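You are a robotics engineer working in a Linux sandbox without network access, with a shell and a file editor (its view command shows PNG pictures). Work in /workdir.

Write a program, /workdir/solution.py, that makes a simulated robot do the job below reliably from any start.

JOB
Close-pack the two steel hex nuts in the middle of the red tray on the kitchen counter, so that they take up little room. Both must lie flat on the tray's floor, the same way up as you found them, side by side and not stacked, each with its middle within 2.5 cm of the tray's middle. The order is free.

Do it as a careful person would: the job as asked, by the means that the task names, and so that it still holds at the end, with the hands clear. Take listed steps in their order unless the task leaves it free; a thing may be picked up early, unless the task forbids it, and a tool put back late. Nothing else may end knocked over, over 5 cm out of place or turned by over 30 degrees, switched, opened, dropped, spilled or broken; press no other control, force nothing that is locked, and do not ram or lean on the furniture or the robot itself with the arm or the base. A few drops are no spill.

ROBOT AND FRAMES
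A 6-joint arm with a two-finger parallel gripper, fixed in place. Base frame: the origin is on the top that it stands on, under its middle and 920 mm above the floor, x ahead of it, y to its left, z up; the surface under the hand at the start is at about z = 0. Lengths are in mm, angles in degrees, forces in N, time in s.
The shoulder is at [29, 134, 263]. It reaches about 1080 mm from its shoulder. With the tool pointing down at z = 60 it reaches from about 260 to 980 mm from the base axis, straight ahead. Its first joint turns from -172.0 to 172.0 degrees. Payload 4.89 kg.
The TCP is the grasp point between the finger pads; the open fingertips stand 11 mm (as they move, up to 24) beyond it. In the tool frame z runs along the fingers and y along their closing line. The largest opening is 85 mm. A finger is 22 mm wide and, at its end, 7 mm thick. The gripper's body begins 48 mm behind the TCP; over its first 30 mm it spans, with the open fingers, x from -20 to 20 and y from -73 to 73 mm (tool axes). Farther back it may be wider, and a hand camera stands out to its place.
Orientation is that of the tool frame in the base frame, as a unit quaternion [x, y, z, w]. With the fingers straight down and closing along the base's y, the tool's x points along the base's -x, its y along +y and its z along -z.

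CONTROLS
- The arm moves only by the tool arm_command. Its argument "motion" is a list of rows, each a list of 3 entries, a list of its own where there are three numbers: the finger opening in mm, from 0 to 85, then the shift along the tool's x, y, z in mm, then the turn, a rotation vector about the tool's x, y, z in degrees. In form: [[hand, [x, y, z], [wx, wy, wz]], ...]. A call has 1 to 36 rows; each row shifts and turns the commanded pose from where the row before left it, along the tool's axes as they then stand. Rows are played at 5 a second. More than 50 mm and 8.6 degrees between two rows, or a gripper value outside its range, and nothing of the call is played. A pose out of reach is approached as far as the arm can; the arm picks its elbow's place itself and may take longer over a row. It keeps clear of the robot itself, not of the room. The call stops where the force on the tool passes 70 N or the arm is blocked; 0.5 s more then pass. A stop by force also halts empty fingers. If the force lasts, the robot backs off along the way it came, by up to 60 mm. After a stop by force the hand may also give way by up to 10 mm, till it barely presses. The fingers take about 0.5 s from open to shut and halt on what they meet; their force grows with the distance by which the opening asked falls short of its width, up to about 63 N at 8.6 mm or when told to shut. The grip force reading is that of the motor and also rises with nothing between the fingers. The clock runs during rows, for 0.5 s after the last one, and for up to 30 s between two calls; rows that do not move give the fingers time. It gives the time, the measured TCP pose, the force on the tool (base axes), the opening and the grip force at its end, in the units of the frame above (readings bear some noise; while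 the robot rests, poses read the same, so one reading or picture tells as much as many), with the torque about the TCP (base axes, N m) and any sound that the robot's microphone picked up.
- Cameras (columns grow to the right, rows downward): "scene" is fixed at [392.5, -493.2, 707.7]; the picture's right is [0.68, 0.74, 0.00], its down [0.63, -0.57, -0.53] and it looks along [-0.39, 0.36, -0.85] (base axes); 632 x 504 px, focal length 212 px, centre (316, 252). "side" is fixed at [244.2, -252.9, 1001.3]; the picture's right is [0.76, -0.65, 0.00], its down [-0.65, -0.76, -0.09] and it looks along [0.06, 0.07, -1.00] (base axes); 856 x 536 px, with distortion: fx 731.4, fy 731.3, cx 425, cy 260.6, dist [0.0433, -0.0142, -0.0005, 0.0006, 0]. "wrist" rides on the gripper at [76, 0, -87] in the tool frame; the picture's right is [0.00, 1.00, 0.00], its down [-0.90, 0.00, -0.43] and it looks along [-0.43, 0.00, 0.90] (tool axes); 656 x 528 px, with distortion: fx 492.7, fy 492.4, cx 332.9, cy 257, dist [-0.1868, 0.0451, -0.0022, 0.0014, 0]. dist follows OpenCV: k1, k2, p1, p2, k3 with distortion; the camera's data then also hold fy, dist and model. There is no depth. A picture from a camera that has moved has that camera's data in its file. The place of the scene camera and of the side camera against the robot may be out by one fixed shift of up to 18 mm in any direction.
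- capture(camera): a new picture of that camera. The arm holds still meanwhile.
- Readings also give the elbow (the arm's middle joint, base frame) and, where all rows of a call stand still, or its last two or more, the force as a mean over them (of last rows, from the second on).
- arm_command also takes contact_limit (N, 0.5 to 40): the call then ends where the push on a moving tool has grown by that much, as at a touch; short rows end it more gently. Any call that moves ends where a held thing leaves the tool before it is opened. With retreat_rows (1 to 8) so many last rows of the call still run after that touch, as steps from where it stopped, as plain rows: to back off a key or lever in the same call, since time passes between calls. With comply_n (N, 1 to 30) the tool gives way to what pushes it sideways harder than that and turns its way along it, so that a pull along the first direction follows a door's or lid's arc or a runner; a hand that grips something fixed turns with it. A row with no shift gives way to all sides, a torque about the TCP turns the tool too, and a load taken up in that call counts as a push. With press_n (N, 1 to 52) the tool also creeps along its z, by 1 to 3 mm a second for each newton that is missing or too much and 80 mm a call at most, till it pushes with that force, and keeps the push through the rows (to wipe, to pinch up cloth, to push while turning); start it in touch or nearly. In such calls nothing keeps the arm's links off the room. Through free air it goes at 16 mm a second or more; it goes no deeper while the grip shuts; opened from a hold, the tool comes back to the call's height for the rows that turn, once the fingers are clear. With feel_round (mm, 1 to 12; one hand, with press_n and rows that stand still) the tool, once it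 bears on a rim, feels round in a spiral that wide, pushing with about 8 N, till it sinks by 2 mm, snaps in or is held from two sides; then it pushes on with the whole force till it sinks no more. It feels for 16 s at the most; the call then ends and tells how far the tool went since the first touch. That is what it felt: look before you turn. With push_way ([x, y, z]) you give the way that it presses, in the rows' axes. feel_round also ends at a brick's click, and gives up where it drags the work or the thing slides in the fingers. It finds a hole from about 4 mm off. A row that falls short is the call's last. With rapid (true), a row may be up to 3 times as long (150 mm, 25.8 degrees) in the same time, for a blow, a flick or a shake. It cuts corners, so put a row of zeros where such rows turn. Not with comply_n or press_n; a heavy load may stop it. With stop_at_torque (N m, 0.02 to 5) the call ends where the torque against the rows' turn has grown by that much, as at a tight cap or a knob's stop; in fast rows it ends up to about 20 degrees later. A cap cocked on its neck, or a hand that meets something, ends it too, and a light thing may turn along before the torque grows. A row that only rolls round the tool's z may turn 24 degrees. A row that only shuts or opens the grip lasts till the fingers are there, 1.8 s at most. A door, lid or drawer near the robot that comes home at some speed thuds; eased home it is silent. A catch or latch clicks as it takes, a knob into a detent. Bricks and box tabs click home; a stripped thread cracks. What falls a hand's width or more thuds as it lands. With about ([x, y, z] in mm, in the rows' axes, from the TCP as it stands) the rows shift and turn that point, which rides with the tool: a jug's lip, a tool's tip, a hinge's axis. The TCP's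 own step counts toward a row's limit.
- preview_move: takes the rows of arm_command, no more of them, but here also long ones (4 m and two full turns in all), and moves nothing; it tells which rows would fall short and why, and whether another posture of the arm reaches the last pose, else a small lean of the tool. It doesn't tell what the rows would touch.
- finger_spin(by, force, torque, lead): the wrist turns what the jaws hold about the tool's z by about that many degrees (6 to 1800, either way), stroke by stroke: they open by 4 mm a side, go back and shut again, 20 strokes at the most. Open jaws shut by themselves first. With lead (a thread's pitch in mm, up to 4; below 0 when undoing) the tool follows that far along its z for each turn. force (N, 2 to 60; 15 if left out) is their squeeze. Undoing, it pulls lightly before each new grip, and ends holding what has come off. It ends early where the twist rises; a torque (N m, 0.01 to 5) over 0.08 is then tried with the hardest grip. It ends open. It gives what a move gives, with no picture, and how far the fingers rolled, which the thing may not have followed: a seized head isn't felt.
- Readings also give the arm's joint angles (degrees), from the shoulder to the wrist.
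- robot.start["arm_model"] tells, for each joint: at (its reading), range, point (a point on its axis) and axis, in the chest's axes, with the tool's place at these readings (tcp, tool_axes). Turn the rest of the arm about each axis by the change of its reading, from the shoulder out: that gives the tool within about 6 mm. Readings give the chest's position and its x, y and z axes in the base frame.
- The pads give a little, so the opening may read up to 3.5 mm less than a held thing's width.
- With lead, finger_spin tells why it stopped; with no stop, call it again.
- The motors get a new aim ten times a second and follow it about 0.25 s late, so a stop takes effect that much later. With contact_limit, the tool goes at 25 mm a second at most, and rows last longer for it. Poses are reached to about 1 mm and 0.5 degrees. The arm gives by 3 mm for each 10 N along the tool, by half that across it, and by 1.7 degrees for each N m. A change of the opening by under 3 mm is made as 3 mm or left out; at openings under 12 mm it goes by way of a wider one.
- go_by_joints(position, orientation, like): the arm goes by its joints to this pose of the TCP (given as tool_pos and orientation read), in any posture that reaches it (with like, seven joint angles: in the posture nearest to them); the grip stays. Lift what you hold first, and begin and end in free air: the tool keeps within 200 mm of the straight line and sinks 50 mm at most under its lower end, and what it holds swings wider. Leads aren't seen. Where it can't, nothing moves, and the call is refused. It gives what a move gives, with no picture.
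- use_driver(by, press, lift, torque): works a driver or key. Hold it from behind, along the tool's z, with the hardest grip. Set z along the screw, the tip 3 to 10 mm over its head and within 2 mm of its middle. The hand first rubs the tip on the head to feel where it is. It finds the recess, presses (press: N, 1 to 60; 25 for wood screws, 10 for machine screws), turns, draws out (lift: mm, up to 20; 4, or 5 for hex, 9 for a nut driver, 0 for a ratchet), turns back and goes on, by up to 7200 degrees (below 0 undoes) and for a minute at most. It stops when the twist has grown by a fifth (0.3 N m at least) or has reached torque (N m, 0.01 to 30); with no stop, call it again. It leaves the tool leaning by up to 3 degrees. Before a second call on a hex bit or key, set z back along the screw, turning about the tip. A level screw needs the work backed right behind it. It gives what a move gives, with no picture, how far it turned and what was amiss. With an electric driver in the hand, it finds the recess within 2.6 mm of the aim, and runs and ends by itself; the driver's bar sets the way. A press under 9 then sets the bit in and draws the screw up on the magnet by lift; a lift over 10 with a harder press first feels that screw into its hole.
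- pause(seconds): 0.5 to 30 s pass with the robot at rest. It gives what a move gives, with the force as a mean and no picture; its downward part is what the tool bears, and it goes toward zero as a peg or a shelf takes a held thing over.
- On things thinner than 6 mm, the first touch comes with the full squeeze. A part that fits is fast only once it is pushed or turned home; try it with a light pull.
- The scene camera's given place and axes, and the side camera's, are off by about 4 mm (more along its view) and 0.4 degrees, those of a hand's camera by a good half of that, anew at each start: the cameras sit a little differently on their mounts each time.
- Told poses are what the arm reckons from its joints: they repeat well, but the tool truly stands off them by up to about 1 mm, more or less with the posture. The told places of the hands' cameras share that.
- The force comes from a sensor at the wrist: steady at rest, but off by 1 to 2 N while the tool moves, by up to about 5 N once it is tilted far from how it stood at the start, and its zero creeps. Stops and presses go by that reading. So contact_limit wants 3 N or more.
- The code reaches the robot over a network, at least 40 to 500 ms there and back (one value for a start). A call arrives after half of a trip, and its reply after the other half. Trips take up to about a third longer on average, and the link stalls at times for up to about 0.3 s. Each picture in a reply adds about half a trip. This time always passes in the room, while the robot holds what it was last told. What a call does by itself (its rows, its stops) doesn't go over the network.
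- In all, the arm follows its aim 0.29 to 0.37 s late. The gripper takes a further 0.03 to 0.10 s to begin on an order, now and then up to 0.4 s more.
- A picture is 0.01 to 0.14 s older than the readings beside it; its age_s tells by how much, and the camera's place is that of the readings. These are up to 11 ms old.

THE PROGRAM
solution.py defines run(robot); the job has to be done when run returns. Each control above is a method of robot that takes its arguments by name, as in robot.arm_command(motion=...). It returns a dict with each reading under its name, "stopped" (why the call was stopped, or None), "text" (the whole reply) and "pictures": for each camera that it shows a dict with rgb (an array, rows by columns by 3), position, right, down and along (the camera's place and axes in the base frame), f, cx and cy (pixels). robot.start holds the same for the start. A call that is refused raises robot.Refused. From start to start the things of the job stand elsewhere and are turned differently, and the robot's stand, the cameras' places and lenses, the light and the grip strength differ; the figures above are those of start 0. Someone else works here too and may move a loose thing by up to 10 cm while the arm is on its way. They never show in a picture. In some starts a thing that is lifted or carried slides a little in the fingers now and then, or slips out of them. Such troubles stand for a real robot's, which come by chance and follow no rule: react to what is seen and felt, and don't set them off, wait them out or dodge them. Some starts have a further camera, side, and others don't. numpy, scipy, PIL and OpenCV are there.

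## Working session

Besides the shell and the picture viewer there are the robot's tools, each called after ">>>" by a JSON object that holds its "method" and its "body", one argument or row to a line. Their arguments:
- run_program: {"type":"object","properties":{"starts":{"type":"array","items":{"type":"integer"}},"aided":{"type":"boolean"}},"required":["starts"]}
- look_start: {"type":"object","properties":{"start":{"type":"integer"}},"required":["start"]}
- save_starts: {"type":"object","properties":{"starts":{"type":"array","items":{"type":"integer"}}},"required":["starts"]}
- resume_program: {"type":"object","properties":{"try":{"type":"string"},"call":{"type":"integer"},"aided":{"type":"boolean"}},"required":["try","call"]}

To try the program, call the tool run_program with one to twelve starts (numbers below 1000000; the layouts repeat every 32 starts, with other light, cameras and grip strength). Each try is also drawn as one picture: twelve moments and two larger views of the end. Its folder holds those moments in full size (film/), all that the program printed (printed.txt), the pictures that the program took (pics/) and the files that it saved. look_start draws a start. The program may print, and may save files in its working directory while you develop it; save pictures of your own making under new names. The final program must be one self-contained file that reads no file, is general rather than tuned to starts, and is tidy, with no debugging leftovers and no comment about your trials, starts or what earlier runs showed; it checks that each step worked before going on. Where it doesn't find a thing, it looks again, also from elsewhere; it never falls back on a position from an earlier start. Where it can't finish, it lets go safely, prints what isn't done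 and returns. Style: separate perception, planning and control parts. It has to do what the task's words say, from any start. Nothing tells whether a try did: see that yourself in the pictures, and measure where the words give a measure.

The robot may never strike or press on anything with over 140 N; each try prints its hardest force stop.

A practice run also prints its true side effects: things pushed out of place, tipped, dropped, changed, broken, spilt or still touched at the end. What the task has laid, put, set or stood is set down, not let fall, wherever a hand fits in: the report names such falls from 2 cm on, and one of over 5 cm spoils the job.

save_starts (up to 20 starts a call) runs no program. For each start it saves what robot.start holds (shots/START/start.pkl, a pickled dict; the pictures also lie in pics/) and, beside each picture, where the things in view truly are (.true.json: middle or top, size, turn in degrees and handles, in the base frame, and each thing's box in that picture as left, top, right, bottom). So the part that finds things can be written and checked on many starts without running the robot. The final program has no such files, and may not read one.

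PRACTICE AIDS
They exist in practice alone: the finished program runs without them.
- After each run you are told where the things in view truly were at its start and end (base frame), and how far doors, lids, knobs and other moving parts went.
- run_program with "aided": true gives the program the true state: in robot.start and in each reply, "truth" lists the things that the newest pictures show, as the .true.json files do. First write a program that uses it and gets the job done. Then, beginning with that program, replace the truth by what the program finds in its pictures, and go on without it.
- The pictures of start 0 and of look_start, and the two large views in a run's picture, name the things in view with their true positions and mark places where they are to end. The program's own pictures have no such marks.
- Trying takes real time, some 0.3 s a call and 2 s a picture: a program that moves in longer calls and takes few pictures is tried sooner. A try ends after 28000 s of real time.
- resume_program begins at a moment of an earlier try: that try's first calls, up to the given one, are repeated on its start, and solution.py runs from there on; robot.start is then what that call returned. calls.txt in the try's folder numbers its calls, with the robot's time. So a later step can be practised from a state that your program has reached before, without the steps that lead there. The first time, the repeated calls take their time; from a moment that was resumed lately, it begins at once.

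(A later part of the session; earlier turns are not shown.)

View /workdir/m1.png

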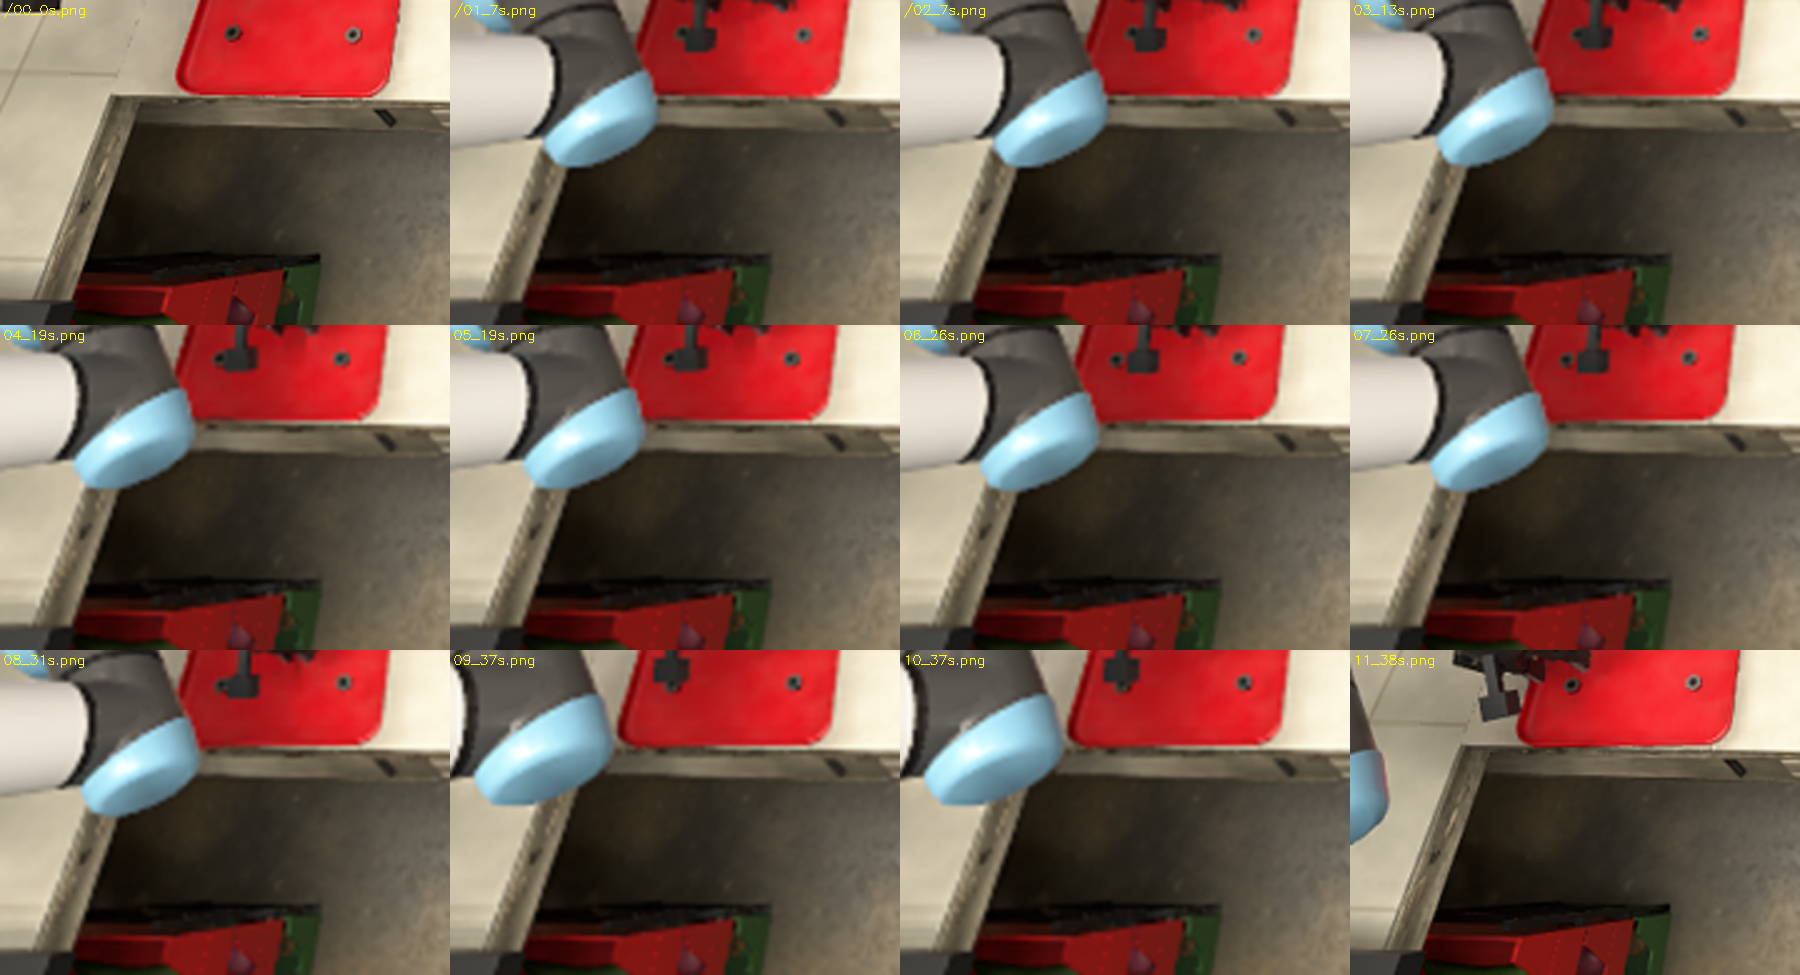

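View /workdir/runs/003_start6/pics/032_wrist.png

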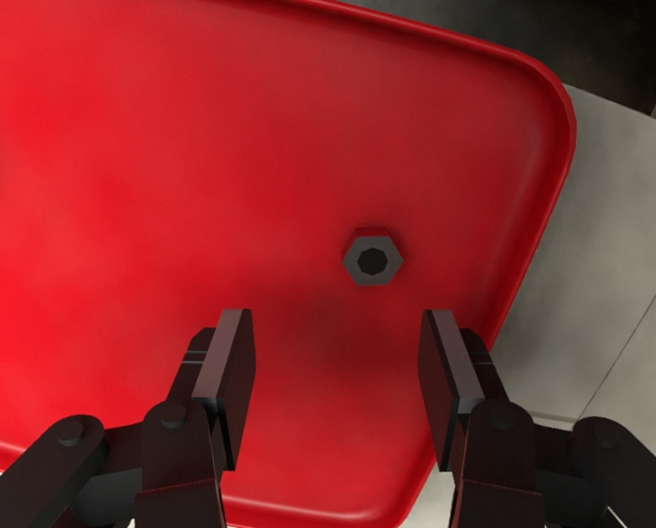

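View /workdir/runs/003_start6/pics/002_wrist.png

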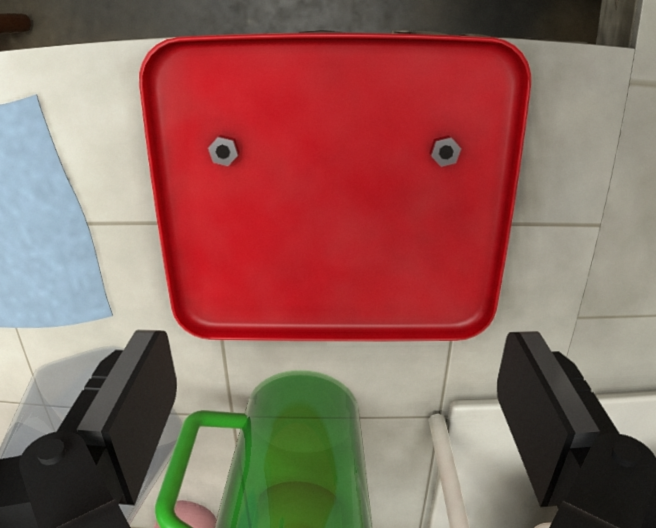

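```bash
cd /workdir; cat > probe_head.py <<'E'
import numpy as np, pickle
from scipy.spatial.transform import Rotation as Rot

def down(yaw):
    return Rot.from_euler('z', yaw, degrees=True) * Rot.from_matrix(np.diag([-1., 1, -1]))
def reach(w): return 24.3-57+np.sqrt(57**2-((w-12)/2)**2)
LOG=[]
class Arm:
    def __init__(s, robot):
        s.r = robot; s.last = robot.start; s.grip = 85
    def pose(s):
        return np.array(s.last['tool_pos']), Rot.from_quat(s.last['orientation'])
    def say(s,tag):
        l=s.last
        print(tag,l['t'],l['tool_pos'],l['force'],'w',l['gripper_width'],l['finger_force'],'j',l['joint angles'],l['elbow'],l['stopped'],[x for x in l['text'].split('\n') if 'sound' in x or 'hear' in x])
    def path(s, poses, step=35, settle=1, **kw):
        p0, R0 = s.pose(); rows=[]
        for p,R in poses:
            p=np.array(p,float)
            if R is None: R = R0
            w = (R0.inv() * R).as_rotvec()
            n = int(max(1, np.ceil(np.linalg.norm(p - p0) / step), np.ceil(np.degrees(np.linalg.norm(w)) / 8)))
            for i in range(n):
                Ri = R0 * Rot.from_rotvec(w * i / n)
                rows.append([s.grip, Ri.inv().apply((p - p0) / n).tolist(), np.degrees(w / n).tolist()])
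            p0,R0=p,R
        rows += [[s.grip, [0, 0, 0], [0, 0, 0]]] * settle
        for i in range(0,len(rows),36):
            s.last = s.r.arm_command(motion=rows[i:i+36], **kw)
        s.say('MOVE')
    def move(s,p,R=None,**kw): s.path([(p,R)],**kw)
    def hand(s,*ws):
        s.grip=ws[-1]
        s.last=s.r.arm_command(motion=[[w,[0,0,0],[0,0,0]] for w in ws]+[[s.grip,[0,0,0],[0,0,0]]]); s.say('HAND')
    def look(s,tag):
        r=s.r.capture(camera='wrist')
        LOG.append(dict(tag=tag,pic=r['pictures']['wrist'],truth=r['truth'],pos=s.last['tool_pos'],quat=s.last['orientation'],w=s.last['gripper_width']))
        pickle.dump(LOG,open('log.pkl','wb'))
        nuts=[t for t in r['truth'] if t['name']=='axle nut']
        tray=[t for t in r['truth'] if t['name']=='glass tray']
        print('LOOK',tag,[(n['centre'],n['yaw'],n['tilt']) for n in nuts],[(t.get('top',t.get('centre')),t['yaw']) for t in tray][:1])
        return nuts,tray

def run(robot):
    a = Arm(robot)
    tray = [t for t in robot.start['truth'] if t['name'] == 'glass tray'][0]
    c = np.array(tray.get('top', tray.get('centre')), float)[:2]
    ax=np.array([60.,0]); p,_=a.pose()
    b0=min(0,np.arctan2(p[1],p[0]-60)); ov=c+[-45,0]; b1=np.arctan2(ov[1],ov[0]-60)
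    way=[([*(ax+410*np.array([np.cos(b),np.sin(b)])),max(p[2],270) if i==0 else 270],down(0)) for i,b in enumerate(np.linspace(b0,b1,5))]
    a.path(way[:1]); a.path(way[1:]+[([*ov,270],down(0))])
    for it in range(6):
        nuts,tray=a.look('over')
        c=np.array(tray[0].get('top', tray[0].get('centre')), float)[:2]
        nuts.sort(key=lambda n:n['centre'][1])
        slots=[c+[0,-17],c+[0,17]]
        todo=[(n,s) for n,s in zip(nuts,slots) if np.linalg.norm(n['centre'][:2]-s)>3]
        if not todo: break
        n,slot=todo[0]
        q=np.array(n['centre'][:2]); yaw=(n['yaw']-90+30)%60-30
        a.grip=42
        if it==0:
            a.move([*q,80],down(yaw+(60 if yaw<0 else -60))); a.look('hover2')
        a.move([*q,80],down(yaw)); ns,_=a.look('hover')
        if not ns or min(np.linalg.norm(m['centre'][:2]-q) for m in ns)>2:
            a.grip=85; a.move([*(c+[-45,0]),270],down(0)); continue
        a.move([*q,45],down(yaw))
        a.move([*q,20],down(yaw),step=2,settle=0,contact_limit=4)
        fl=a.pose()[0][2]-reach(42); print('floor',fl)
        zg=fl+reach(19)+1.5
        a.move([*q,zg],down(yaw)); a.look('low')
        a.hand(30,22,14,14)
        a.look('grip')
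        a.move([*q,zg+15],down(yaw),step=8)
        a.move([*slot,zg+15],down(0),step=15)
        a.look('carried')
        if a.last['gripper_width']>15.5:
            a.move([*slot,zg-4],down(0),step=2,settle=0,contact_limit=4)
            a.hand(25,25)
            a.look('released')
        a.move([*a.pose()[0][:2],60],down(0))
        a.grip=85
        a.move([*(c+[-45,0]),270],down(0))
    a.grip=64
    a.move([*c,80],down(0)); a.look('pair')
    a.move([*c,fl+reach(37)+1.5],down(0),step=5,contact_limit=4); a.look('pairlow')
    a.hand(58,54,50,46,42,39,36); a.look('pinched')
    a.hand(46,46)
    a.move([*c,80],down(0),step=15); a.look('packed')
    a.grip=85
    a.move([*(c+[-45,0]),270],down(0)); a.look('over')
E
cp probe_head.py solution.py
```

```text
(no output)
```

>>> {"method": "run_program", "body": {
  "starts": [0,2,9,10],
  "aided": true
}}

```text
start 0: the program ran to its end; ended at 232 s after 156 calls; force stops 0; side effects: pressed on white rack with the arm or base; picture: runs/004_start0/film.png
truly, at the start (base frame, mm): axle nut middle [390.0, -310.0, 8.0], turned 15.0 degrees; glass tray top [430.0, -390.0, 4.0], turned 90.0 degrees; axle nut middle [390.0, -470.0, 8.0], turned 45.0 degrees; spice jar middle [138.0, 265.0, 365.0], turned 23.0 degrees; spice jar middle [64.0, 265.0, 365.0], turned -18.0 degrees; spice jar middle [213.0, 265.0, 365.0], turned 23.0 degrees; spice jar middle [-10.0, 265.0, 365.0], turned 15.0 degrees; spice jar middle [288.0, 265.0, 365.0], turned 25.0 degrees; spice jar middle [-92.0, 265.0, 365.0], turned -8.0 degrees; mug middle [233.0, 251.0, 146.0], turned -15.0 degrees; storage jar middle [162.0, 380.0, 407.0], turned -1.0 degrees; storage jar lid middle [78.0, 380.0, 440.0],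 turned -17.0 degrees; storage jar middle [239.0, 380.0, 417.0], turned -2.0 degrees; stacking tray middle [110.0, 308.0, 98.0], turned 0.0 degrees; storage jar middle [-28.0, 380.0, 377.0], turned -17.0 degrees; mug middle [124.0, 242.0, 50.0], turned -25.0 degrees
truly, at the end (base frame, mm): axle nut middle [390.0, -310.0, 8.0], turned 15.0 degrees; glass tray top [430.0, -390.0, 4.0], turned 90.0 degrees; axle nut middle [390.0, -470.0, 8.0], turned 45.0 degrees; spice jar middle [213.0, 265.0, 365.0], turned 23.0 degrees; spice jar middle [138.0, 265.0, 365.0], turned 23.0 degrees; mug middle [233.0, 251.0, 146.0], turned -15.0 degrees; spice jar middle [288.0, 265.0, 365.0], turned 25.0 degrees; spice jar middle [64.0, 265.0, 365.0], turned -18.0 degrees; mug middle [236.0, 242.0, 50.0], turned -25.0 degrees; spice jar middle [-10.0, 265.0, 365.0], turned 15.0 degrees; mug middle [124.0, 242.0, 50.0], turned -25.0 degrees; stacking tray middle [110.0, 308.0, 98.0], turned 0.0 degrees; mug middle [129.0, 360.0, 146.0], turned 0.0 degrees; storage jar middle [239.0, 380.0, 417.0], turned -2.0 degrees; mug middle [12.0, 242.0, 50.0], turned -25.0 degrees; storage jar middle [78.0, 380.0, 387.0], turned -17.0 degrees
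on something outside); the commanded pose is now the measured one []
LOOK carried [([390.0, -310.0, 8.0], 15.0, 0), ([390.0, -470.0, 8.0], 45.0, 0)] [([430.0, -390.0, 4.0], 90.0)]
MOVE 212.6 [195.2, 35.2, 279.4] [-1.1, -0.7, -0.2] w 14.5 0.1 j [3.1, -45.2, 0.1, 142.3, 84.4, 116.0, -65.4] [-242.0, -8.9, 562.1] stopped in row 2: the arm was blocked (upper arm on something outside); the commanded pose is now the measured one []
MOVE 214.3 [195.2, 35.5, 278.9] [-1.6, -1.1, -0.1] w 85.2 0.1 j [3.1, -45.2, 0.1, 142.4, 84.4, 115.9, -65.9] [-242.0, -8.9, 562.1] stopped in row 2: the arm was blocked (upper arm on something outside); the commanded pose is now the measured one []
MOVE 216.8 [195.0, 35.9, 278.4] [-0.9, -1.4, -0.1] w 64.5 0.1 j [3.1, -45.2, 0.1, 142.4, 84.5, 115.8, -66.6] [-242.0, -8.9, 562.1] stopped in row 2: the arm was blocked (upper arm on something outside); the commanded pose is now the measured one []
LOOK pair [([390.0, -310.0, 8.0], 15.0, 0), ([390.0, -470.0, 8.0], 45.0, 0)] [([430.0, -390.0, 4.0], 90.0)]
MOVE 221.7 [197.8, 35.4, 277.8] [-1.5, -1.1, -0.4] w 64.5 0.1 j [3.0, -44.9, 0.1, 142.5, 85.2, 115.9, -68.0] [-239.9, -9.1, 564.0] stopped in row 2: the arm was blocked (upper arm on something outside); the commanded pose is now the measured one []
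LOOK pairlow [([390.0, -310.0, 8.0], 15.0, 0), ([390.0, -470.0, 8.0], 45.0, 0)] [([430.0, -390.0, 4.0], 90.0)]
HAND 224.7 [197.2, 35.6, 278.5] [-1.4, -1.3, -0.4] w 36.5 0.0 j [3.1, -44.9, 0.1, 142.4, 85.0, 115.9, -68.0] [-239.9, -9.1, 564.0] None []
LOOK pinched [([390.0, -310.0, 8.0], 15.0, 0), ([390.0, -470.0, 8.0], 45.0, 0)] [([430.0, -390.0, 4.0], 90.0)]
HAND 226.8 [197.3, 35.6, 278.6] [-1.5, -1.7, -0.2] w 46.5 0.0 j [3.1, -44.9, 0.1, 142.4, 85.0, 115.9, -68.1] [-239.9, -9.1, 564.0] None []
MOVE 229.1 [197.6, 35.9, 278.5] [-2.0, -1.2, -0.7] w 46.5 0.0 j [3.0, -45.0, 0.1, 142.4, 85.0, 115.8, -68.3] [-239.9, -9.1, 564.0] stopped in row 2: the arm was blocked (upper arm on something outside); the commanded pose is now the measured one []
LOOK packed [([390.0, -310.0, 8.0], 15.0, 0), ([390.0, -470.0, 8.0], 45.0, 0)] [([430.0, -390.0, 4.0], 90.0)]
MOVE 231.3 [197.6, 36.1, 278.4] [-1.8, -1.2, -0.6] w 85.2 0.0 j [3.0, -45.0, 0.1, 142.4, 85.1, 115.8, -68.8] [-239.9, -9.1, 564.0] stopped in row 2: the arm was blocked (upper arm on something outside); the commanded pose is now the measured one []
LOOK over [([390.0, -310.0, 8.0], 15.0, 0), ([390.0, -470.0, 8.0], 45.0, 0)] [([430.0, -390.0, 4.0], 90.0)]

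start 2: the program ran to its end; ended at 90 s after 67 calls; force stops 0; side effects: none; picture: runs/004_start2/film.png
truly, at the start (base frame, mm): axle nut middle [390.0, -260.0, 8.0], turned 15.0 degrees; glass tray top [430.0, -340.0, 4.0], turned 90.0 degrees; axle nut middle [390.0, -420.0, 8.0], turned 45.0 degrees; plate middle [785.0, -111.0, 359.0], turned 0.0 degrees; plate middle [785.0, -142.0, 359.0], turned 0.0 degrees; plastic bowl middle [755.0, -100.0, 159.0], turned 0.0 degrees; plate middle [785.0, -80.0, 359.0], turned 0.0 degrees; plate middle [785.0, -173.0, 359.0], turned 0.0 degrees; plate middle [785.0, -49.0, 359.0], turned 0.0 degrees; plate middle [785.0, -18.0, 359.0], turned 0.0 degrees; plate middle [785.0, 13.0, 359.0], turned 0.0 degrees; plate middle [785.0, 44.0, 359.0], turned 0.0 degrees; plastic bowl middle [755.0, 70.0, 164.0], turned 0.0 degrees; plate middle [785.0, 106.0, 359.0], turned 0.0 degrees; serving spoon middle [757.0, -358.0, 163.0], turned -113.0 degrees; juice jug middle [638.0, -390.0, 95.0], turned 60.0 degrees
truly, at the end (base frame, mm): axle nut middle [430.0, -350.0, 8.0], turned 30.0 degrees; glass tray top [430.0, -340.0, 4.0], turned 90.0 degrees; axle nut middle [430.0, -331.0, 8.0], turned 30.0 degrees; glass tray middle [430.0, -340.0, 9.0], turned 90.0 degrees; juice jug middle [638.0, -390.0, 95.0], turned 60.0 degrees; serving spoon middle [757.0, -358.0, 163.0], turned -113.0 degrees; cleaning cloth middle [452.0, -627.0, 1.0], its own corners [[364.0, -723.0, 3.0], [559.0, -695.0, 1.0], [538.0, -538.0, 1.0], [344.0, -565.0, 1.0]], 100% lying open; clear tub middle [650.0, -570.0, 63.0], turned 20.0 degrees; wooden paddle middle [801.0, -416.0, 141.0], turned 0.0 degrees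; plate middle [785.0, -173.0, 359.0], turned 0.0 degrees
w 19.2 19.8 j [-59.0, 29.3, 0.0, 121.8, 150.9, 90.0, -59.1] [173.0, -174.9, 633.9] None []
LOOK carried [([431.0, -357.0, 24.0], 30.0, 0), ([430.0, -323.0, 8.0], 30.0, 0)] [([430.0, -340.0, 4.0], 90.0)]
MOVE 69.0 [430.1, -357.0, 32.3] [-0.2, 0.6, 0.7] w 19.2 19.9 j [-59.1, 31.5, 0.0, 122.0, 153.3, 90.0, -59.2] [180.0, -187.1, 624.9] stopped in row 10: the force on the tool changed by as much as was asked; the commanded pose now lies on the row's line, as far along as the tool got []
HAND 70.6 [430.1, -357.0, 32.3] [-0.4, 0.5, 0.1] w 25.2 0.1 j [-59.1, 31.5, 0.0, 122.0, 153.2, 90.0, -59.2] [180.0, -187.1, 624.9] None []
LOOK released [([430.0, -357.0, 8.0], 30.0, 0), ([430.0, -323.0, 8.0], 30.0, 0)] [([430.0, -340.0, 4.0], 90.0)]
MOVE 72.1 [429.2, -356.4, 59.5] [-0.1, 0.8, 0.2] w 25.2 0.0 j [-59.1, 27.6, 0.0, 122.2, 150.0, 90.0, -58.7] [166.9, -165.0, 640.2] None []
MOVE 74.5 [385.8, -339.5, 271.0] [-0.3, 0.5, -0.4] w 85.2 0.1 j [-62.5, 0.1, 0.0, 116.4, 116.4, 90.4, -62.5] [66.9, 2.0, 688.0] None []
LOOK over [([430.0, -357.0, 8.0], 30.0, 0), ([430.0, -323.0, 8.0], 30.0, 0)] [([430.0, -340.0, 4.0], 90.0)]
MOVE 76.9 [430.6, -340.2, 79.8] [-0.2, 0.4, 0.3] w 64.0 0.1 j [-58.0, 24.0, 0.0, 123.2, 147.1, 89.9, -58.1] [157.0, -143.0, 651.0] None []
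LOOK pair [([430.0, -357.0, 8.0], 30.0, 0), ([430.0, -323.0, 8.0], 30.0, 0)] [([430.0, -340.0, 4.0], 90.0)]
MOVE 80.2 [430.3, -339.9, 31.6] [-0.1, 0.7, 0.1] w 64.0 0.1 j [-58.0, 30.7, 0.0, 124.0, 154.6, 89.9, -58.1] [180.9, -180.9, 627.9] None []
LOOK pairlow [([430.0, -357.0, 8.0], 30.0, 0), ([430.0, -323.0, 8.0], 30.0, 0)] [([430.0, -340.0, 4.0], 90.0)]
HAND 83.0 [429.9, -340.5, 34.5] [0.5, 0.3, 6.8] w 36.4 1.0 j [-58.2, 30.3, 0.0, 124.1, 154.4, 89.7, -58.3] [178.8, -179.2, 629.9] None []
LOOK pinched [([430.0, -350.0, 8.0], 30.0, 0), ([430.0, -331.0, 8.0], 30.0, 0)] [([430.0, -340.0, 4.0], 90.0)]
HAND 85.2 [429.9, -340.5, 34.7] [0.2, 0.2, 0.5] w 46.4 0.0 j [-58.2, 30.3, 0.0, 124.0, 154.2, 89.8, -58.3] [179.0, -178.0, 630.0] None []
MOVE 87.0 [430.2, -338.9, 77.3] [-0.7, 0.9, -0.2] w 46.4 0.1 j [-57.8, 24.2, 0.0, 123.4, 147.7, 90.3, -57.4] [158.9, -143.9, 651.1] None []
LOOK packed [([430.0, -350.0, 8.0], 30.0, 0), ([430.0, -331.0, 8.0], 30.0, 0)] [([430.0, -340.0, 4.0], 90.0)]
MOVE 89.5 [384.0, -340.5, 269.3] [-0.3, 0.6, -0.5] w 85.2 0.0 j [-62.9, 0.0, 0.0, 116.8, 117.0, 90.2, -63.0] [66.1, 3.0, 688.1] None []
LOOK over [([430.0, -350.0, 8.0], 30.0, 0), ([430.0, -331.0, 8.0], 30.0, 0)] [([430.0, -340.0, 4.0], 90.0)]

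start 9: the program ran to its end; ended at 84 s after 67 calls; force stops 0; side effects: none; picture: runs/004_start9/film.png
truly, at the start (base frame, mm): axle nut middle [440.0, -260.0, 8.0], turned 15.0 degrees; glass tray top [480.0, -340.0, 4.0], turned 90.0 degrees; axle nut middle [440.0, -420.0, 8.0], turned 45.0 degrees; glass tray middle [480.0, -340.0, 9.0], turned 90.0 degrees; cleaning cloth middle [502.0, -627.0, 1.0], its own corners [[414.0, -723.0, 3.0], [609.0, -695.0, 1.0], [588.0, -538.0, 1.0], [394.0, -565.0, 1.0]], 100% lying open
truly, at the end (base frame, mm): axle nut middle [480.0, -351.0, 8.0], turned 30.0 degrees; glass tray top [480.0, -340.0, 4.0], turned 90.0 degrees; axle nut middle [481.0, -331.0, 8.0], turned 30.0 degrees; glass tray middle [480.0, -340.0, 9.0], turned 90.0 degrees; juice jug middle [688.0, -390.0, 95.0], turned 60.0 degrees; serving spoon middle [807.0, -358.0, 163.0], turned -113.0 degrees; cleaning cloth middle [502.0, -627.0, 1.0], its own corners [[414.0, -723.0, 3.0], [609.0, -695.0, 1.0], [588.0, -538.0, 1.0], [394.0, -565.0, 1.0]], 100% lying open; clear tub middle [700.0, -570.0, 63.0], turned 20.0 degrees; wooden paddle middle [851.0, -416.0, 141.0], turned 0.0 degrees
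 22.3 j [-54.5, 32.3, 0.0, 115.8, 148.2, 89.7, -54.5] [197.0, -181.0, 622.0] None []
LOOK carried [([481.0, -356.0, 22.0], 30.0, 0), ([481.0, -323.0, 8.0], 31.0, 0)] [([480.0, -340.0, 4.0], 90.0)]
MOVE 64.6 [479.8, -357.5, 33.8] [0.2, 0.4, 1.2] w 18.9 22.6 j [-54.6, 34.0, 0.0, 115.9, 150.1, 89.7, -54.6] [203.0, -190.1, 615.0] stopped in row 10: the force on the tool changed by as much as was asked; the commanded pose now lies on the row's line, as far along as the tool got []
HAND 66.0 [479.9, -357.5, 33.8] [0.4, 0.4, 0.4] w 25.3 0.1 j [-54.4, 34.1, 0.0, 115.8, 149.9, 90.2, -54.4] [204.1, -190.0, 615.1] None []
LOOK released [([480.0, -357.0, 8.0], 30.0, 0), ([481.0, -323.0, 8.0], 31.0, 0)] [([480.0, -340.0, 4.0], 90.0)]
MOVE 67.2 [479.8, -357.5, 60.4] [-0.3, 0.1, -0.7] w 25.3 0.1 j [-54.6, 30.7, 0.0, 115.4, 145.9, 89.7, -54.6] [192.3, -172.9, 628.1] None []
MOVE 69.5 [435.4, -339.3, 269.6] [0.0, 0.4, -0.6] w 85.1 0.0 j [-57.4, 5.1, 0.0, 111.4, 116.4, 90.2, -57.3] [86.0, -27.9, 686.0] None []
LOOK over [([480.0, -357.0, 8.0], 30.0, 0), ([481.0, -323.0, 8.0], 31.0, 0)] [([480.0, -340.0, 4.0], 90.0)]
MOVE 71.8 [480.9, -340.0, 80.2] [-0.2, 0.1, 0.2] w 64.4 0.0 j [-53.4, 27.3, 0.0, 117.1, 144.5, 89.8, -53.3] [182.0, -151.9, 641.1] None []
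LOOK pair [([480.0, -357.0, 8.0], 30.0, 0), ([481.0, -323.0, 8.0], 31.0, 0)] [([480.0, -340.0, 4.0], 90.0)]
MOVE 74.8 [480.0, -340.3, 31.9] [-0.2, 0.3, 0.6] w 64.4 0.1 j [-53.5, 33.5, 0.0, 117.8, 151.4, 89.8, -53.4] [205.1, -184.0, 617.2] None []
LOOK pairlow [([480.0, -357.0, 8.0], 30.0, 0), ([481.0, -323.0, 8.0], 31.0, 0)] [([480.0, -340.0, 4.0], 90.0)]
HAND 77.7 [479.6, -340.6, 34.8] [-0.2, -0.9, 7.0] w 36.3 1.4 j [-53.5, 33.1, 0.0, 117.8, 151.1, 89.9, -53.4] [204.2, -182.0, 618.9] None []
LOOK pinched [([480.0, -350.0, 8.0], 30.0, 0), ([481.0, -331.0, 9.0], 30.0, 1)] [([480.0, -340.0, 4.0], 90.0)]
HAND 79.7 [479.6, -340.5, 35.1] [-0.2, -0.1, -0.1] w 46.0 0.1 j [-53.5, 33.1, 0.0, 117.7, 150.8, 89.9, -53.4] [204.2, -182.0, 618.9] None []
MOVE 81.3 [479.9, -339.6, 77.1] [0.2, 0.3, -0.4] w 46.0 0.0 j [-53.4, 27.7, 0.0, 117.2, 145.0, 89.9, -53.3] [182.9, -154.0, 638.8] None []
LOOK packed [([480.0, -351.0, 8.0], 30.0, 0), ([481.0, -331.0, 8.0], 30.0, 0)] [([480.0, -340.0, 4.0], 90.0)]
MOVE 83.5 [435.9, -339.4, 270.3] [-0.1, 0.4, -0.2] w 85.1 0.1 j [-57.3, 5.1, 0.0, 111.3, 116.3, 90.3, -57.3] [86.0, -27.9, 686.0] None []
LOOK over [([480.0, -351.0, 8.0], 30.0, 0), ([481.0, -331.0, 8.0], 30.0, 0)] [([480.0, -340.0, 4.0], 90.0)]

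start 10: the program ran to its end; ended at 76 s after 54 calls; force stops 0; side effects: none; picture: runs/004_start10/film.png
truly, at the start (base frame, mm): axle nut middle [390.0, -260.0, 8.0], turned 15.0 degrees; glass tray top [430.0, -340.0, 4.0], turned 90.0 degrees; axle nut middle [390.0, -420.0, 8.0], turned 45.0 degrees; plastic bowl middle [755.0, -100.0, 159.0], turned 0.0 degrees; plate middle [785.0, -80.0, 359.0], turned 0.0 degrees; plate middle [785.0, -111.0, 359.0], turned 0.0 degrees; plate middle [785.0, -49.0, 359.0], turned 0.0 degrees; plastic bowl middle [755.0, 70.0, 164.0], turned 0.0 degrees; plate middle [785.0, -142.0, 359.0], turned 0.0 degrees; plate middle [785.0, -18.0, 359.0], turned 0.0 degrees; plate middle [785.0, -173.0, 359.0], turned 0.0 degrees; plate middle [785.0, 13.0, 359.0], turned 0.0 degrees; plate middle [785.0, 44.0, 359.0], turned 0.0 degrees; plate middle [785.0, 75.0, 359.0], turned 0.0 degrees; plate middle [785.0, 106.0, 359.0], turned 0.0 degrees; juice jug middle [638.0, -390.0, 95.0], turned 60.0 degrees
truly, at the end (base frame, mm): axle nut middle [431.0, -331.0, 8.0], turned 30.0 degrees; glass tray top [430.0, -340.0, 4.0], turned 90.0 degrees; axle nut middle [431.0, -350.0, 8.0], turned 30.0 degrees; glass tray middle [430.0, -340.0, 9.0], turned 90.0 degrees; juice jug middle [638.0, -390.0, 95.0], turned 60.0 degrees; serving spoon middle [757.0, -358.0, 163.0], turned -113.0 degrees; cleaning cloth middle [452.0, -627.0, 1.0], its own corners [[364.0, -723.0, 3.0], [559.0, -695.0, 1.0], [538.0, -538.0, 1.0], [344.0, -565.0, 1.0]], 100% lying open; clear tub middle [650.0, -570.0, 63.0], turned 20.0 degrees; wooden paddle middle [801.0, -416.0, 141.0], turned 0.0 degrees; plate middle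 [785.0, -173.0, 359.0], turned 0.0 degrees
j [-56.7, 28.1, 0.0, 125.8, 154.1, 90.4, -56.8] [176.1, -163.0, 638.2] None []
LOOK carried [([431.0, -323.0, 22.0], 30.0, 0), ([431.0, -357.0, 8.0], 30.0, 0)] [([430.0, -340.0, 4.0], 90.0)]
MOVE 54.6 [430.6, -322.8, 31.1] [0.1, 0.0, 0.1] w 18.8 21.1 j [-56.8, 30.0, 0.0, 125.8, 155.7, 90.0, -56.9] [182.3, -173.9, 631.2] stopped in row 9: the force on the tool changed by as much as was asked; the commanded pose now lies on the row's line, as far along as the tool got []
HAND 56.3 [430.6, -322.8, 31.1] [0.2, -0.1, -0.1] w 25.3 0.0 j [-56.8, 30.0, 0.0, 125.8, 155.7, 90.0, -56.9] [182.3, -173.9, 631.2] None []
LOOK released [([431.0, -323.0, 8.0], 30.0, 0), ([431.0, -357.0, 8.0], 30.0, 0)] [([430.0, -340.0, 4.0], 90.0)]
MOVE 57.9 [430.4, -322.3, 60.6] [-0.2, -0.3, -0.3] w 25.3 0.1 j [-56.8, 25.7, 0.0, 125.5, 151.1, 90.0, -56.9] [165.9, -150.0, 646.1] None []
MOVE 60.4 [384.5, -340.5, 269.3] [-0.3, -0.1, -0.1] w 85.1 0.0 j [-62.9, 0.2, 0.0, 116.6, 116.6, 90.0, -62.9] [67.0, 1.9, 688.0] None []
LOOK over [([431.0, -323.0, 8.0], 30.0, 0), ([431.0, -357.0, 8.0], 30.0, 0)] [([430.0, -340.0, 4.0], 90.0)]
MOVE 62.9 [430.5, -339.7, 80.5] [-0.3, -0.5, -0.1] w 64.4 0.2 j [-58.1, 23.8, 0.0, 123.3, 147.0, 89.7, -57.8] [157.0, -141.9, 652.0] None []
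LOOK pair [([431.0, -323.0, 8.0], 30.0, 0), ([431.0, -357.0, 8.0], 30.0, 0)] [([430.0, -340.0, 4.0], 90.0)]
MOVE 66.5 [430.0, -340.3, 28.7] [-0.4, -0.2, -0.4] w 64.4 0.0 j [-58.0, 31.2, 0.0, 124.1, 155.5, 90.1, -58.1] [182.2, -183.2, 627.1] None []
LOOK pairlow [([431.0, -323.0, 8.0], 30.0, 0), ([431.0, -357.0, 8.0], 30.0, 0)] [([430.0, -340.0, 4.0], 90.0)]
HAND 69.6 [430.0, -340.3, 28.8] [-0.3, -0.5, -0.1] w 38.0 9.3 j [-58.0, 31.2, 0.0, 124.1, 155.5, 90.1, -58.1] [182.2, -183.2, 627.1] None []
LOOK pinched [([431.0, -331.0, 8.0], 30.0, 0), ([431.0, -350.0, 8.0], 30.0, 0)] [([430.0, -340.0, 4.0], 90.0)]
HAND 71.5 [430.0, -340.3, 28.8] [-0.3, -0.4, -0.2] w 46.4 0.1 j [-58.0, 31.2, 0.0, 124.1, 155.5, 90.1, -58.1] [182.2, -183.2, 627.1] None []
MOVE 73.4 [429.8, -340.3, 79.6] [0.0, 0.0, -0.5] w 46.4 0.0 j [-58.0, 23.9, 0.0, 123.5, 147.6, 90.1, -58.1] [157.1, -142.0, 652.2] None []
LOOK packed [([431.0, -331.0, 8.0], 30.0, 0), ([431.0, -350.0, 8.0], 30.0, 0)] [([430.0, -340.0, 4.0], 90.0)]
MOVE 76.0 [384.5, -340.3, 270.4] [-0.2, -0.2, -0.9] w 85.1 0.1 j [-63.0, 0.1, 0.0, 116.4, 116.3, 89.9, -63.0] [66.9, 2.2, 688.1] None []
LOOK over [([431.0, -331.0, 8.0], 30.0, 0), ([431.0, -350.0, 8.0], 30.0, 0)] [([430.0, -340.0, 4.0], 90.0)]
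```

```bash
cd /workdir; head -4 runs/004_start0/printed.txt | cut -c1-300; echo; for s in 2 9 10; do head -32 runs/004_start$s/printed.txt | sed -e 's/j \[.*\] \[[-0-9., ]*\] / /' | cut -c1-170; echo; done
```

```text
MOVE 2.2 [162.0, 50.9, 353.4] [-2.1, 1.3, -0.1] w 85.2 0.1 j [6.9, -40.1, 0.0, 128.8, 62.0, 113.3, -6.1] [-211.9, -26.0, 587.9] stopped in row 4: the arm was blocked (upper arm on something outside); the commanded pose is now the measured one []
MOVE 4.8 [168.8, 47.5, 350.9] [-0.3, 0.3, 0.4] w 85.2 0.0 j [5.0, -40.3, 0.0, 129.2, 63.6, 113.4, -8.6] [-214.9, -17.0, 586.8] stopped in row 3: the arm was blocked (upper arm on something outside); the commanded pose is now the measured one []
LOOK over [([390.0, -310.0, 8.0], 15.0, 0), ([390.0, -470.0, 8.0], 45.0, 0)] [([430.0, -390.0, 4.0], 90.0)]
MOVE 7.2 [161.7, 49.8, 351.2] [-0.5, 0.9, -0.1] w 42.0 0.1 j [6.8, -40.2, 0.0, 129.2, 62.3, 113.5, -7.3] [-214.0, -24.9, 587.1] stopped in row 3: the arm was blocked (upper arm on something outside); the commanded pose is now the measured one []

MOVE 2.0 [461.7, -85.2, 282.4] [-0.3, 0.6, 0.1] w 85.2 0.0  None []
MOVE 5.0 [385.1, -340.3, 269.8] [0.0, 1.3, 0.5] w 85.2 0.0  None []
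LOOK over [([390.0, -260.0, 8.0], 15.0, 0), ([390.0, -420.0, 8.0], 45.0, 0)] [([430.0, -340.0, 4.0], 90.0)]
MOVE 7.4 [389.9, -420.3, 80.7] [-0.2, 0.9, 0.9] w 42.4 0.1  None []
LOOK hover2 [([390.0, -260.0, 8.0], 15.0, 0), ([390.0, -420.0, 8.0], 45.0, 0)] [([430.0, -340.0, 4.0], 90.0)]
MOVE 10.2 [389.8, -420.4, 79.9] [-0.3, 0.5, 1.0] w 42.4 0.0  None []
LOOK hover [([390.0, -260.0, 8.0], 15.0, 0), ([390.0, -420.0, 8.0], 45.0, 0)] [([430.0, -340.0, 4.0], 90.0)]
MOVE 11.6 [389.5, -419.6, 45.0] [-0.2, 0.3, 1.0] w 42.4 0.0  None []
MOVE 14.7 [390.3, -420.0, 26.0] [-0.1, 0.4, 1.0] w 42.4 0.0  stopped in row 12: the force on the tool changed by as much as was asked; the commanded pose now lies on the 
floor 3.7090916605299213
MOVE 15.9 [389.7, -419.8, 29.7] [0.1, 0.6, 0.1] w 42.4 0.0  None []
LOOK low [([390.0, -260.0, 8.0], 15.0, 0), ([390.0, -420.0, 8.0], 45.0, 0)] [([430.0, -340.0, 4.0], 90.0)]
HAND 18.1 [389.8, -419.8, 29.5] [-0.2, 0.6, 0.3] w 19.2 19.6  None []
LOOK grip [([390.0, -260.0, 8.0], 15.0, 0), ([390.0, -420.0, 8.0], 45.0, 0)] [([430.0, -340.0, 4.0], 90.0)]
MOVE 19.7 [389.8, -419.7, 44.2] [-0.4, 0.9, -0.2] w 19.2 19.8  None []
MOVE 21.7 [429.8, -357.3, 44.8] [-0.5, 0.1, -0.3] w 19.2 20.1  None []
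LOOK carried [([390.0, -260.0, 8.0], 15.0, 0), ([430.0, -357.0, 23.0], 30.0, 0)] [([430.0, -340.0, 4.0], 90.0)]
MOVE 24.7 [430.1, -357.6, 29.6] [-0.3, 0.7, 0.9] w 19.2 20.1  stopped in row 10: the force on the tool changed by as much as was asked; the commanded pose now lies on the
HAND 26.3 [430.1, -357.6, 29.6] [-0.4, 0.6, 0.5] w 25.2 0.0  None []
LOOK released [([390.0, -260.0, 8.0], 15.0, 0), ([430.0, -357.0, 8.0], 30.0, 0)] [([430.0, -340.0, 4.0], 90.0)]
MOVE 27.7 [430.1, -357.5, 59.9] [-0.3, 0.0, 0.6] w 25.2 0.1  None []
MOVE 30.1 [385.1, -339.3, 269.8] [0.1, 0.3, -0.4] w 85.2 0.0  None []
LOOK over [([390.0, -260.0, 8.0], 15.0, 0), ([430.0, -357.0, 8.0], 30.0, 0)] [([430.0, -340.0, 4.0], 90.0)]
MOVE 32.5 [388.8, -259.7, 80.8] [0.3, 0.5, -0.1] w 42.0 0.1  None []
LOOK hover [([390.0, -260.0, 8.0], 15.0, 0), ([430.0, -357.0, 8.0], 30.0, 0)] [([430.0, -340.0, 4.0], 90.0)]
MOVE 34.1 [390.2, -260.3, 44.9] [0.0, 0.3, -0.4] w 42.0 0.0  None []
MOVE 37.2 [390.3, -260.5, 26.0] [-0.1, 0.5, 0.9] w 42.0 0.3  stopped in row 12: the force on the tool changed by as much as was asked; the commanded pose now lies on the 
floor 3.7090916605299213
MOVE 38.4 [389.6, -259.4, 29.2] [0.5, 0.6, 0.5] w 42.0 0.1  None []
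LOOK low [([390.0, -260.0, 8.0], 15.0, 0), ([430.0, -357.0, 8.0], 30.0, 0)] [([430.0, -340.0, 4.0], 90.0)]
HAND 40.8 [389.6, -259.4, 29.2] [0.1, 0.8, 0.8] w 18.8 17.8  None []
LOOK grip [([390.0, -260.0, 8.0], 15.0, 0), ([430.0, -357.0, 8.0], 30.0, 0)] [([430.0, -340.0, 4.0], 90.0)]

MOVE 1.8 [130.4, -404.1, 269.9] [0.6, -0.3, -0.6] w 85.1 0.1  None []
MOVE 4.9 [435.2, -339.4, 270.0] [-0.1, 0.3, 0.0] w 85.1 0.0  None []
LOOK over [([440.0, -260.0, 8.0], 15.0, 0), ([440.0, -420.0, 8.0], 45.0, 0)] [([480.0, -340.0, 4.0], 90.0)]
MOVE 7.1 [439.6, -419.1, 79.9] [-0.4, 0.1, -0.5] w 42.1 0.0  None []
LOOK hover2 [([440.0, -260.0, 8.0], 15.0, 0), ([440.0, -420.0, 8.0], 45.0, 0)] [([480.0, -340.0, 4.0], 90.0)]
MOVE 9.7 [440.4, -420.3, 79.8] [0.0, 0.5, 0.3] w 42.1 0.1  None []
LOOK hover [([440.0, -260.0, 8.0], 15.0, 0), ([440.0, -420.0, 8.0], 45.0, 0)] [([480.0, -340.0, 4.0], 90.0)]
MOVE 11.0 [439.4, -420.5, 45.3] [-0.2, 0.8, 0.6] w 42.1 0.1  None []
MOVE 14.1 [439.7, -420.2, 26.2] [-0.3, 0.5, 1.2] w 42.1 0.1  stopped in row 13: the force on the tool changed by as much as was asked; the commanded pose now lies on the 
floor 3.9090916605299206
MOVE 15.2 [440.8, -419.8, 29.2] [-0.5, 0.5, -0.1] w 42.1 0.0  None []
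LOOK low [([440.0, -260.0, 8.0], 15.0, 0), ([440.0, -420.0, 8.0], 45.0, 0)] [([480.0, -340.0, 4.0], 90.0)]
HAND 17.6 [440.8, -419.8, 29.3] [-0.5, 0.5, -0.1] w 18.9 22.8  None []
LOOK grip [([440.0, -260.0, 8.0], 15.0, 0), ([440.0, -420.0, 8.0], 45.0, 0)] [([480.0, -340.0, 4.0], 90.0)]
MOVE 19.0 [440.0, -420.3, 45.0] [0.1, 0.4, -0.5] w 18.9 23.2  None []
MOVE 21.0 [480.1, -357.5, 44.8] [-0.2, 0.1, 0.1] w 18.9 23.2  None []
LOOK carried [([440.0, -260.0, 8.0], 15.0, 0), ([479.0, -357.0, 24.0], 30.0, 0)] [([480.0, -340.0, 4.0], 90.0)]
MOVE 23.7 [480.7, -356.6, 29.4] [-0.3, 0.1, 0.8] w 18.9 22.8  stopped in row 10: the force on the tool changed by as much as was asked; the commanded pose now lies on the
HAND 25.0 [480.7, -356.6, 29.3] [-0.2, 0.3, 0.4] w 25.3 0.2  None []
LOOK released [([440.0, -260.0, 8.0], 15.0, 0), ([480.0, -356.0, 8.0], 29.0, 0)] [([480.0, -340.0, 4.0], 90.0)]
MOVE 26.3 [480.7, -356.4, 60.4] [-0.1, 0.2, -0.5] w 25.3 0.0  None []
MOVE 28.6 [433.3, -340.2, 269.6] [0.6, 0.3, 0.1] w 85.1 0.0  None []
LOOK over [([440.0, -260.0, 8.0], 15.0, 0), ([480.0, -356.0, 8.0], 29.0, 0)] [([480.0, -340.0, 4.0], 90.0)]
MOVE 30.8 [440.9, -259.7, 79.5] [-0.2, 0.4, -0.1] w 42.1 0.1  None []
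LOOK hover [([440.0, -260.0, 8.0], 15.0, 0), ([480.0, -356.0, 8.0], 29.0, 0)] [([480.0, -340.0, 4.0], 90.0)]
MOVE 32.1 [439.8, -260.2, 45.0] [-0.4, 0.7, 0.5] w 42.1 0.0  None []
MOVE 35.1 [439.9, -260.4, 26.4] [0.2, 0.4, 0.9] w 42.1 0.1  stopped in row 12: the force on the tool changed by as much as was asked; the commanded pose now lies on the r
floor 4.10909166052992
MOVE 36.2 [439.9, -260.3, 29.3] [-0.2, 0.5, -0.2] w 42.1 0.0  None []
LOOK low [([440.0, -260.0, 8.0], 15.0, 0), ([480.0, -356.0, 8.0], 29.0, 0)] [([480.0, -340.0, 4.0], 90.0)]
HAND 38.3 [439.6, -259.9, 29.4] [0.3, 0.2, 0.3] w 19.1 23.7  None []
LOOK grip [([440.0, -260.0, 8.0], 15.0, 0), ([480.0, -356.0, 8.0], 29.0, 0)] [([480.0, -340.0, 4.0], 90.0)]

MOVE 1.6 [463.3, -72.3, 269.9] [0.3, -0.2, -0.5] w 85.1 0.0  None []
MOVE 4.7 [384.5, -340.3, 269.9] [0.0, -0.1, -0.2] w 85.1 0.0  None []
LOOK over [([390.0, -260.0, 8.0], 15.0, 0), ([390.0, -420.0, 8.0], 45.0, 0)] [([430.0, -340.0, 4.0], 90.0)]
MOVE 7.3 [390.5, -419.8, 80.5] [0.0, 0.0, 0.0] w 42.0 0.0  None []
LOOK hover2 [([390.0, -260.0, 8.0], 15.0, 0), ([469.0, -405.0, 8.0], 48.0, 0)] [([430.0, -340.0, 4.0], 90.0)]
MOVE 10.3 [390.0, -420.1, 80.4] [0.0, 0.1, -0.3] w 42.0 0.1  None []
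LOOK hover [([390.0, -260.0, 8.0], 15.0, 0), ([488.0, -401.0, 8.0], 49.0, 0)] [([430.0, -340.0, 4.0], 90.0)]
MOVE 12.8 [385.0, -338.5, 269.5] [0.1, 0.0, -0.1] w 85.1 0.2  None []
LOOK over [([390.0, -260.0, 8.0], 15.0, 0), ([488.0, -401.0, 8.0], 49.0, 0)] [([430.0, -340.0, 4.0], 90.0)]
MOVE 15.6 [488.0, -402.3, 79.4] [0.3, -0.5, -0.2] w 42.0 0.0  None []
LOOK hover [([390.0, -260.0, 8.0], 15.0, 0), ([488.0, -401.0, 8.0], 49.0, 0)] [([430.0, -340.0, 4.0], 90.0)]
MOVE 17.2 [487.9, -401.2, 45.1] [0.1, -0.4, 0.3] w 42.0 0.1  None []
MOVE 20.5 [488.1, -401.3, 26.2] [0.3, -0.4, 1.1] w 42.0 0.6  stopped in row 13: the force on the tool changed by as much as was asked; the commanded pose now lies on the 
floor 3.9090916605299206
MOVE 21.8 [487.9, -401.4, 29.2] [0.1, -0.2, -0.2] w 42.0 0.0  None []
LOOK low [([390.0, -260.0, 8.0], 15.0, 0), ([488.0, -401.0, 8.0], 49.0, 0)] [([430.0, -340.0, 4.0], 90.0)]
HAND 24.4 [487.5, -400.5, 29.5] [0.5, -0.2, -0.1] w 18.8 22.0  None []
LOOK grip [([390.0, -260.0, 8.0], 15.0, 0), ([488.0, -400.0, 8.0], 49.0, 0)] [([430.0, -340.0, 4.0], 90.0)]
MOVE 26.1 [487.8, -401.2, 44.7] [-0.1, -0.2, 0.1] w 18.8 21.5  None []
MOVE 28.2 [430.3, -357.0, 44.6] [0.4, -0.2, -0.1] w 18.8 21.0  None []
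LOOK carried [([390.0, -260.0, 8.0], 15.0, 0), ([430.0, -357.0, 24.0], 30.0, 1)] [([430.0, -340.0, 4.0], 90.0)]
MOVE 31.3 [430.5, -357.0, 29.3] [-0.3, -0.6, 0.7] w 18.8 21.3  stopped in row 10: the force on the tool changed by as much as was asked; the commanded pose now lies on th
HAND 32.8 [430.5, -357.0, 29.3] [0.2, -0.3, 0.1] w 25.3 0.0  None []
LOOK released [([390.0, -260.0, 8.0], 15.0, 0), ([431.0, -357.0, 8.0], 30.0, 0)] [([430.0, -340.0, 4.0], 90.0)]
MOVE 34.4 [430.4, -357.1, 60.2] [0.1, -0.2, -0.4] w 25.3 0.0  None []
MOVE 36.9 [385.2, -340.5, 269.8] [0.3, 0.1, -0.6] w 85.1 0.1  None []
LOOK over [([390.0, -260.0, 8.0], 15.0, 0), ([431.0, -357.0, 8.0], 30.0, 0)] [([430.0, -340.0, 4.0], 90.0)]
MOVE 39.5 [390.2, -259.7, 80.5] [0.3, -0.2, 0.3] w 42.0 0.1  None []
LOOK hover [([390.0, -260.0, 8.0], 15.0, 0), ([431.0, -357.0, 8.0], 30.0, 0)] [([430.0, -340.0, 4.0], 90.0)]
MOVE 41.3 [389.7, -260.7, 45.1] [-0.3, -0.6, 0.1] w 42.0 0.1  None []
MOVE 44.4 [390.0, -259.5, 26.3] [0.3, -0.1, 0.5] w 42.0 0.1  stopped in row 12: the force on the tool changed by as much as was asked; the commanded pose now lies on the 
floor 4.009091660529922
```

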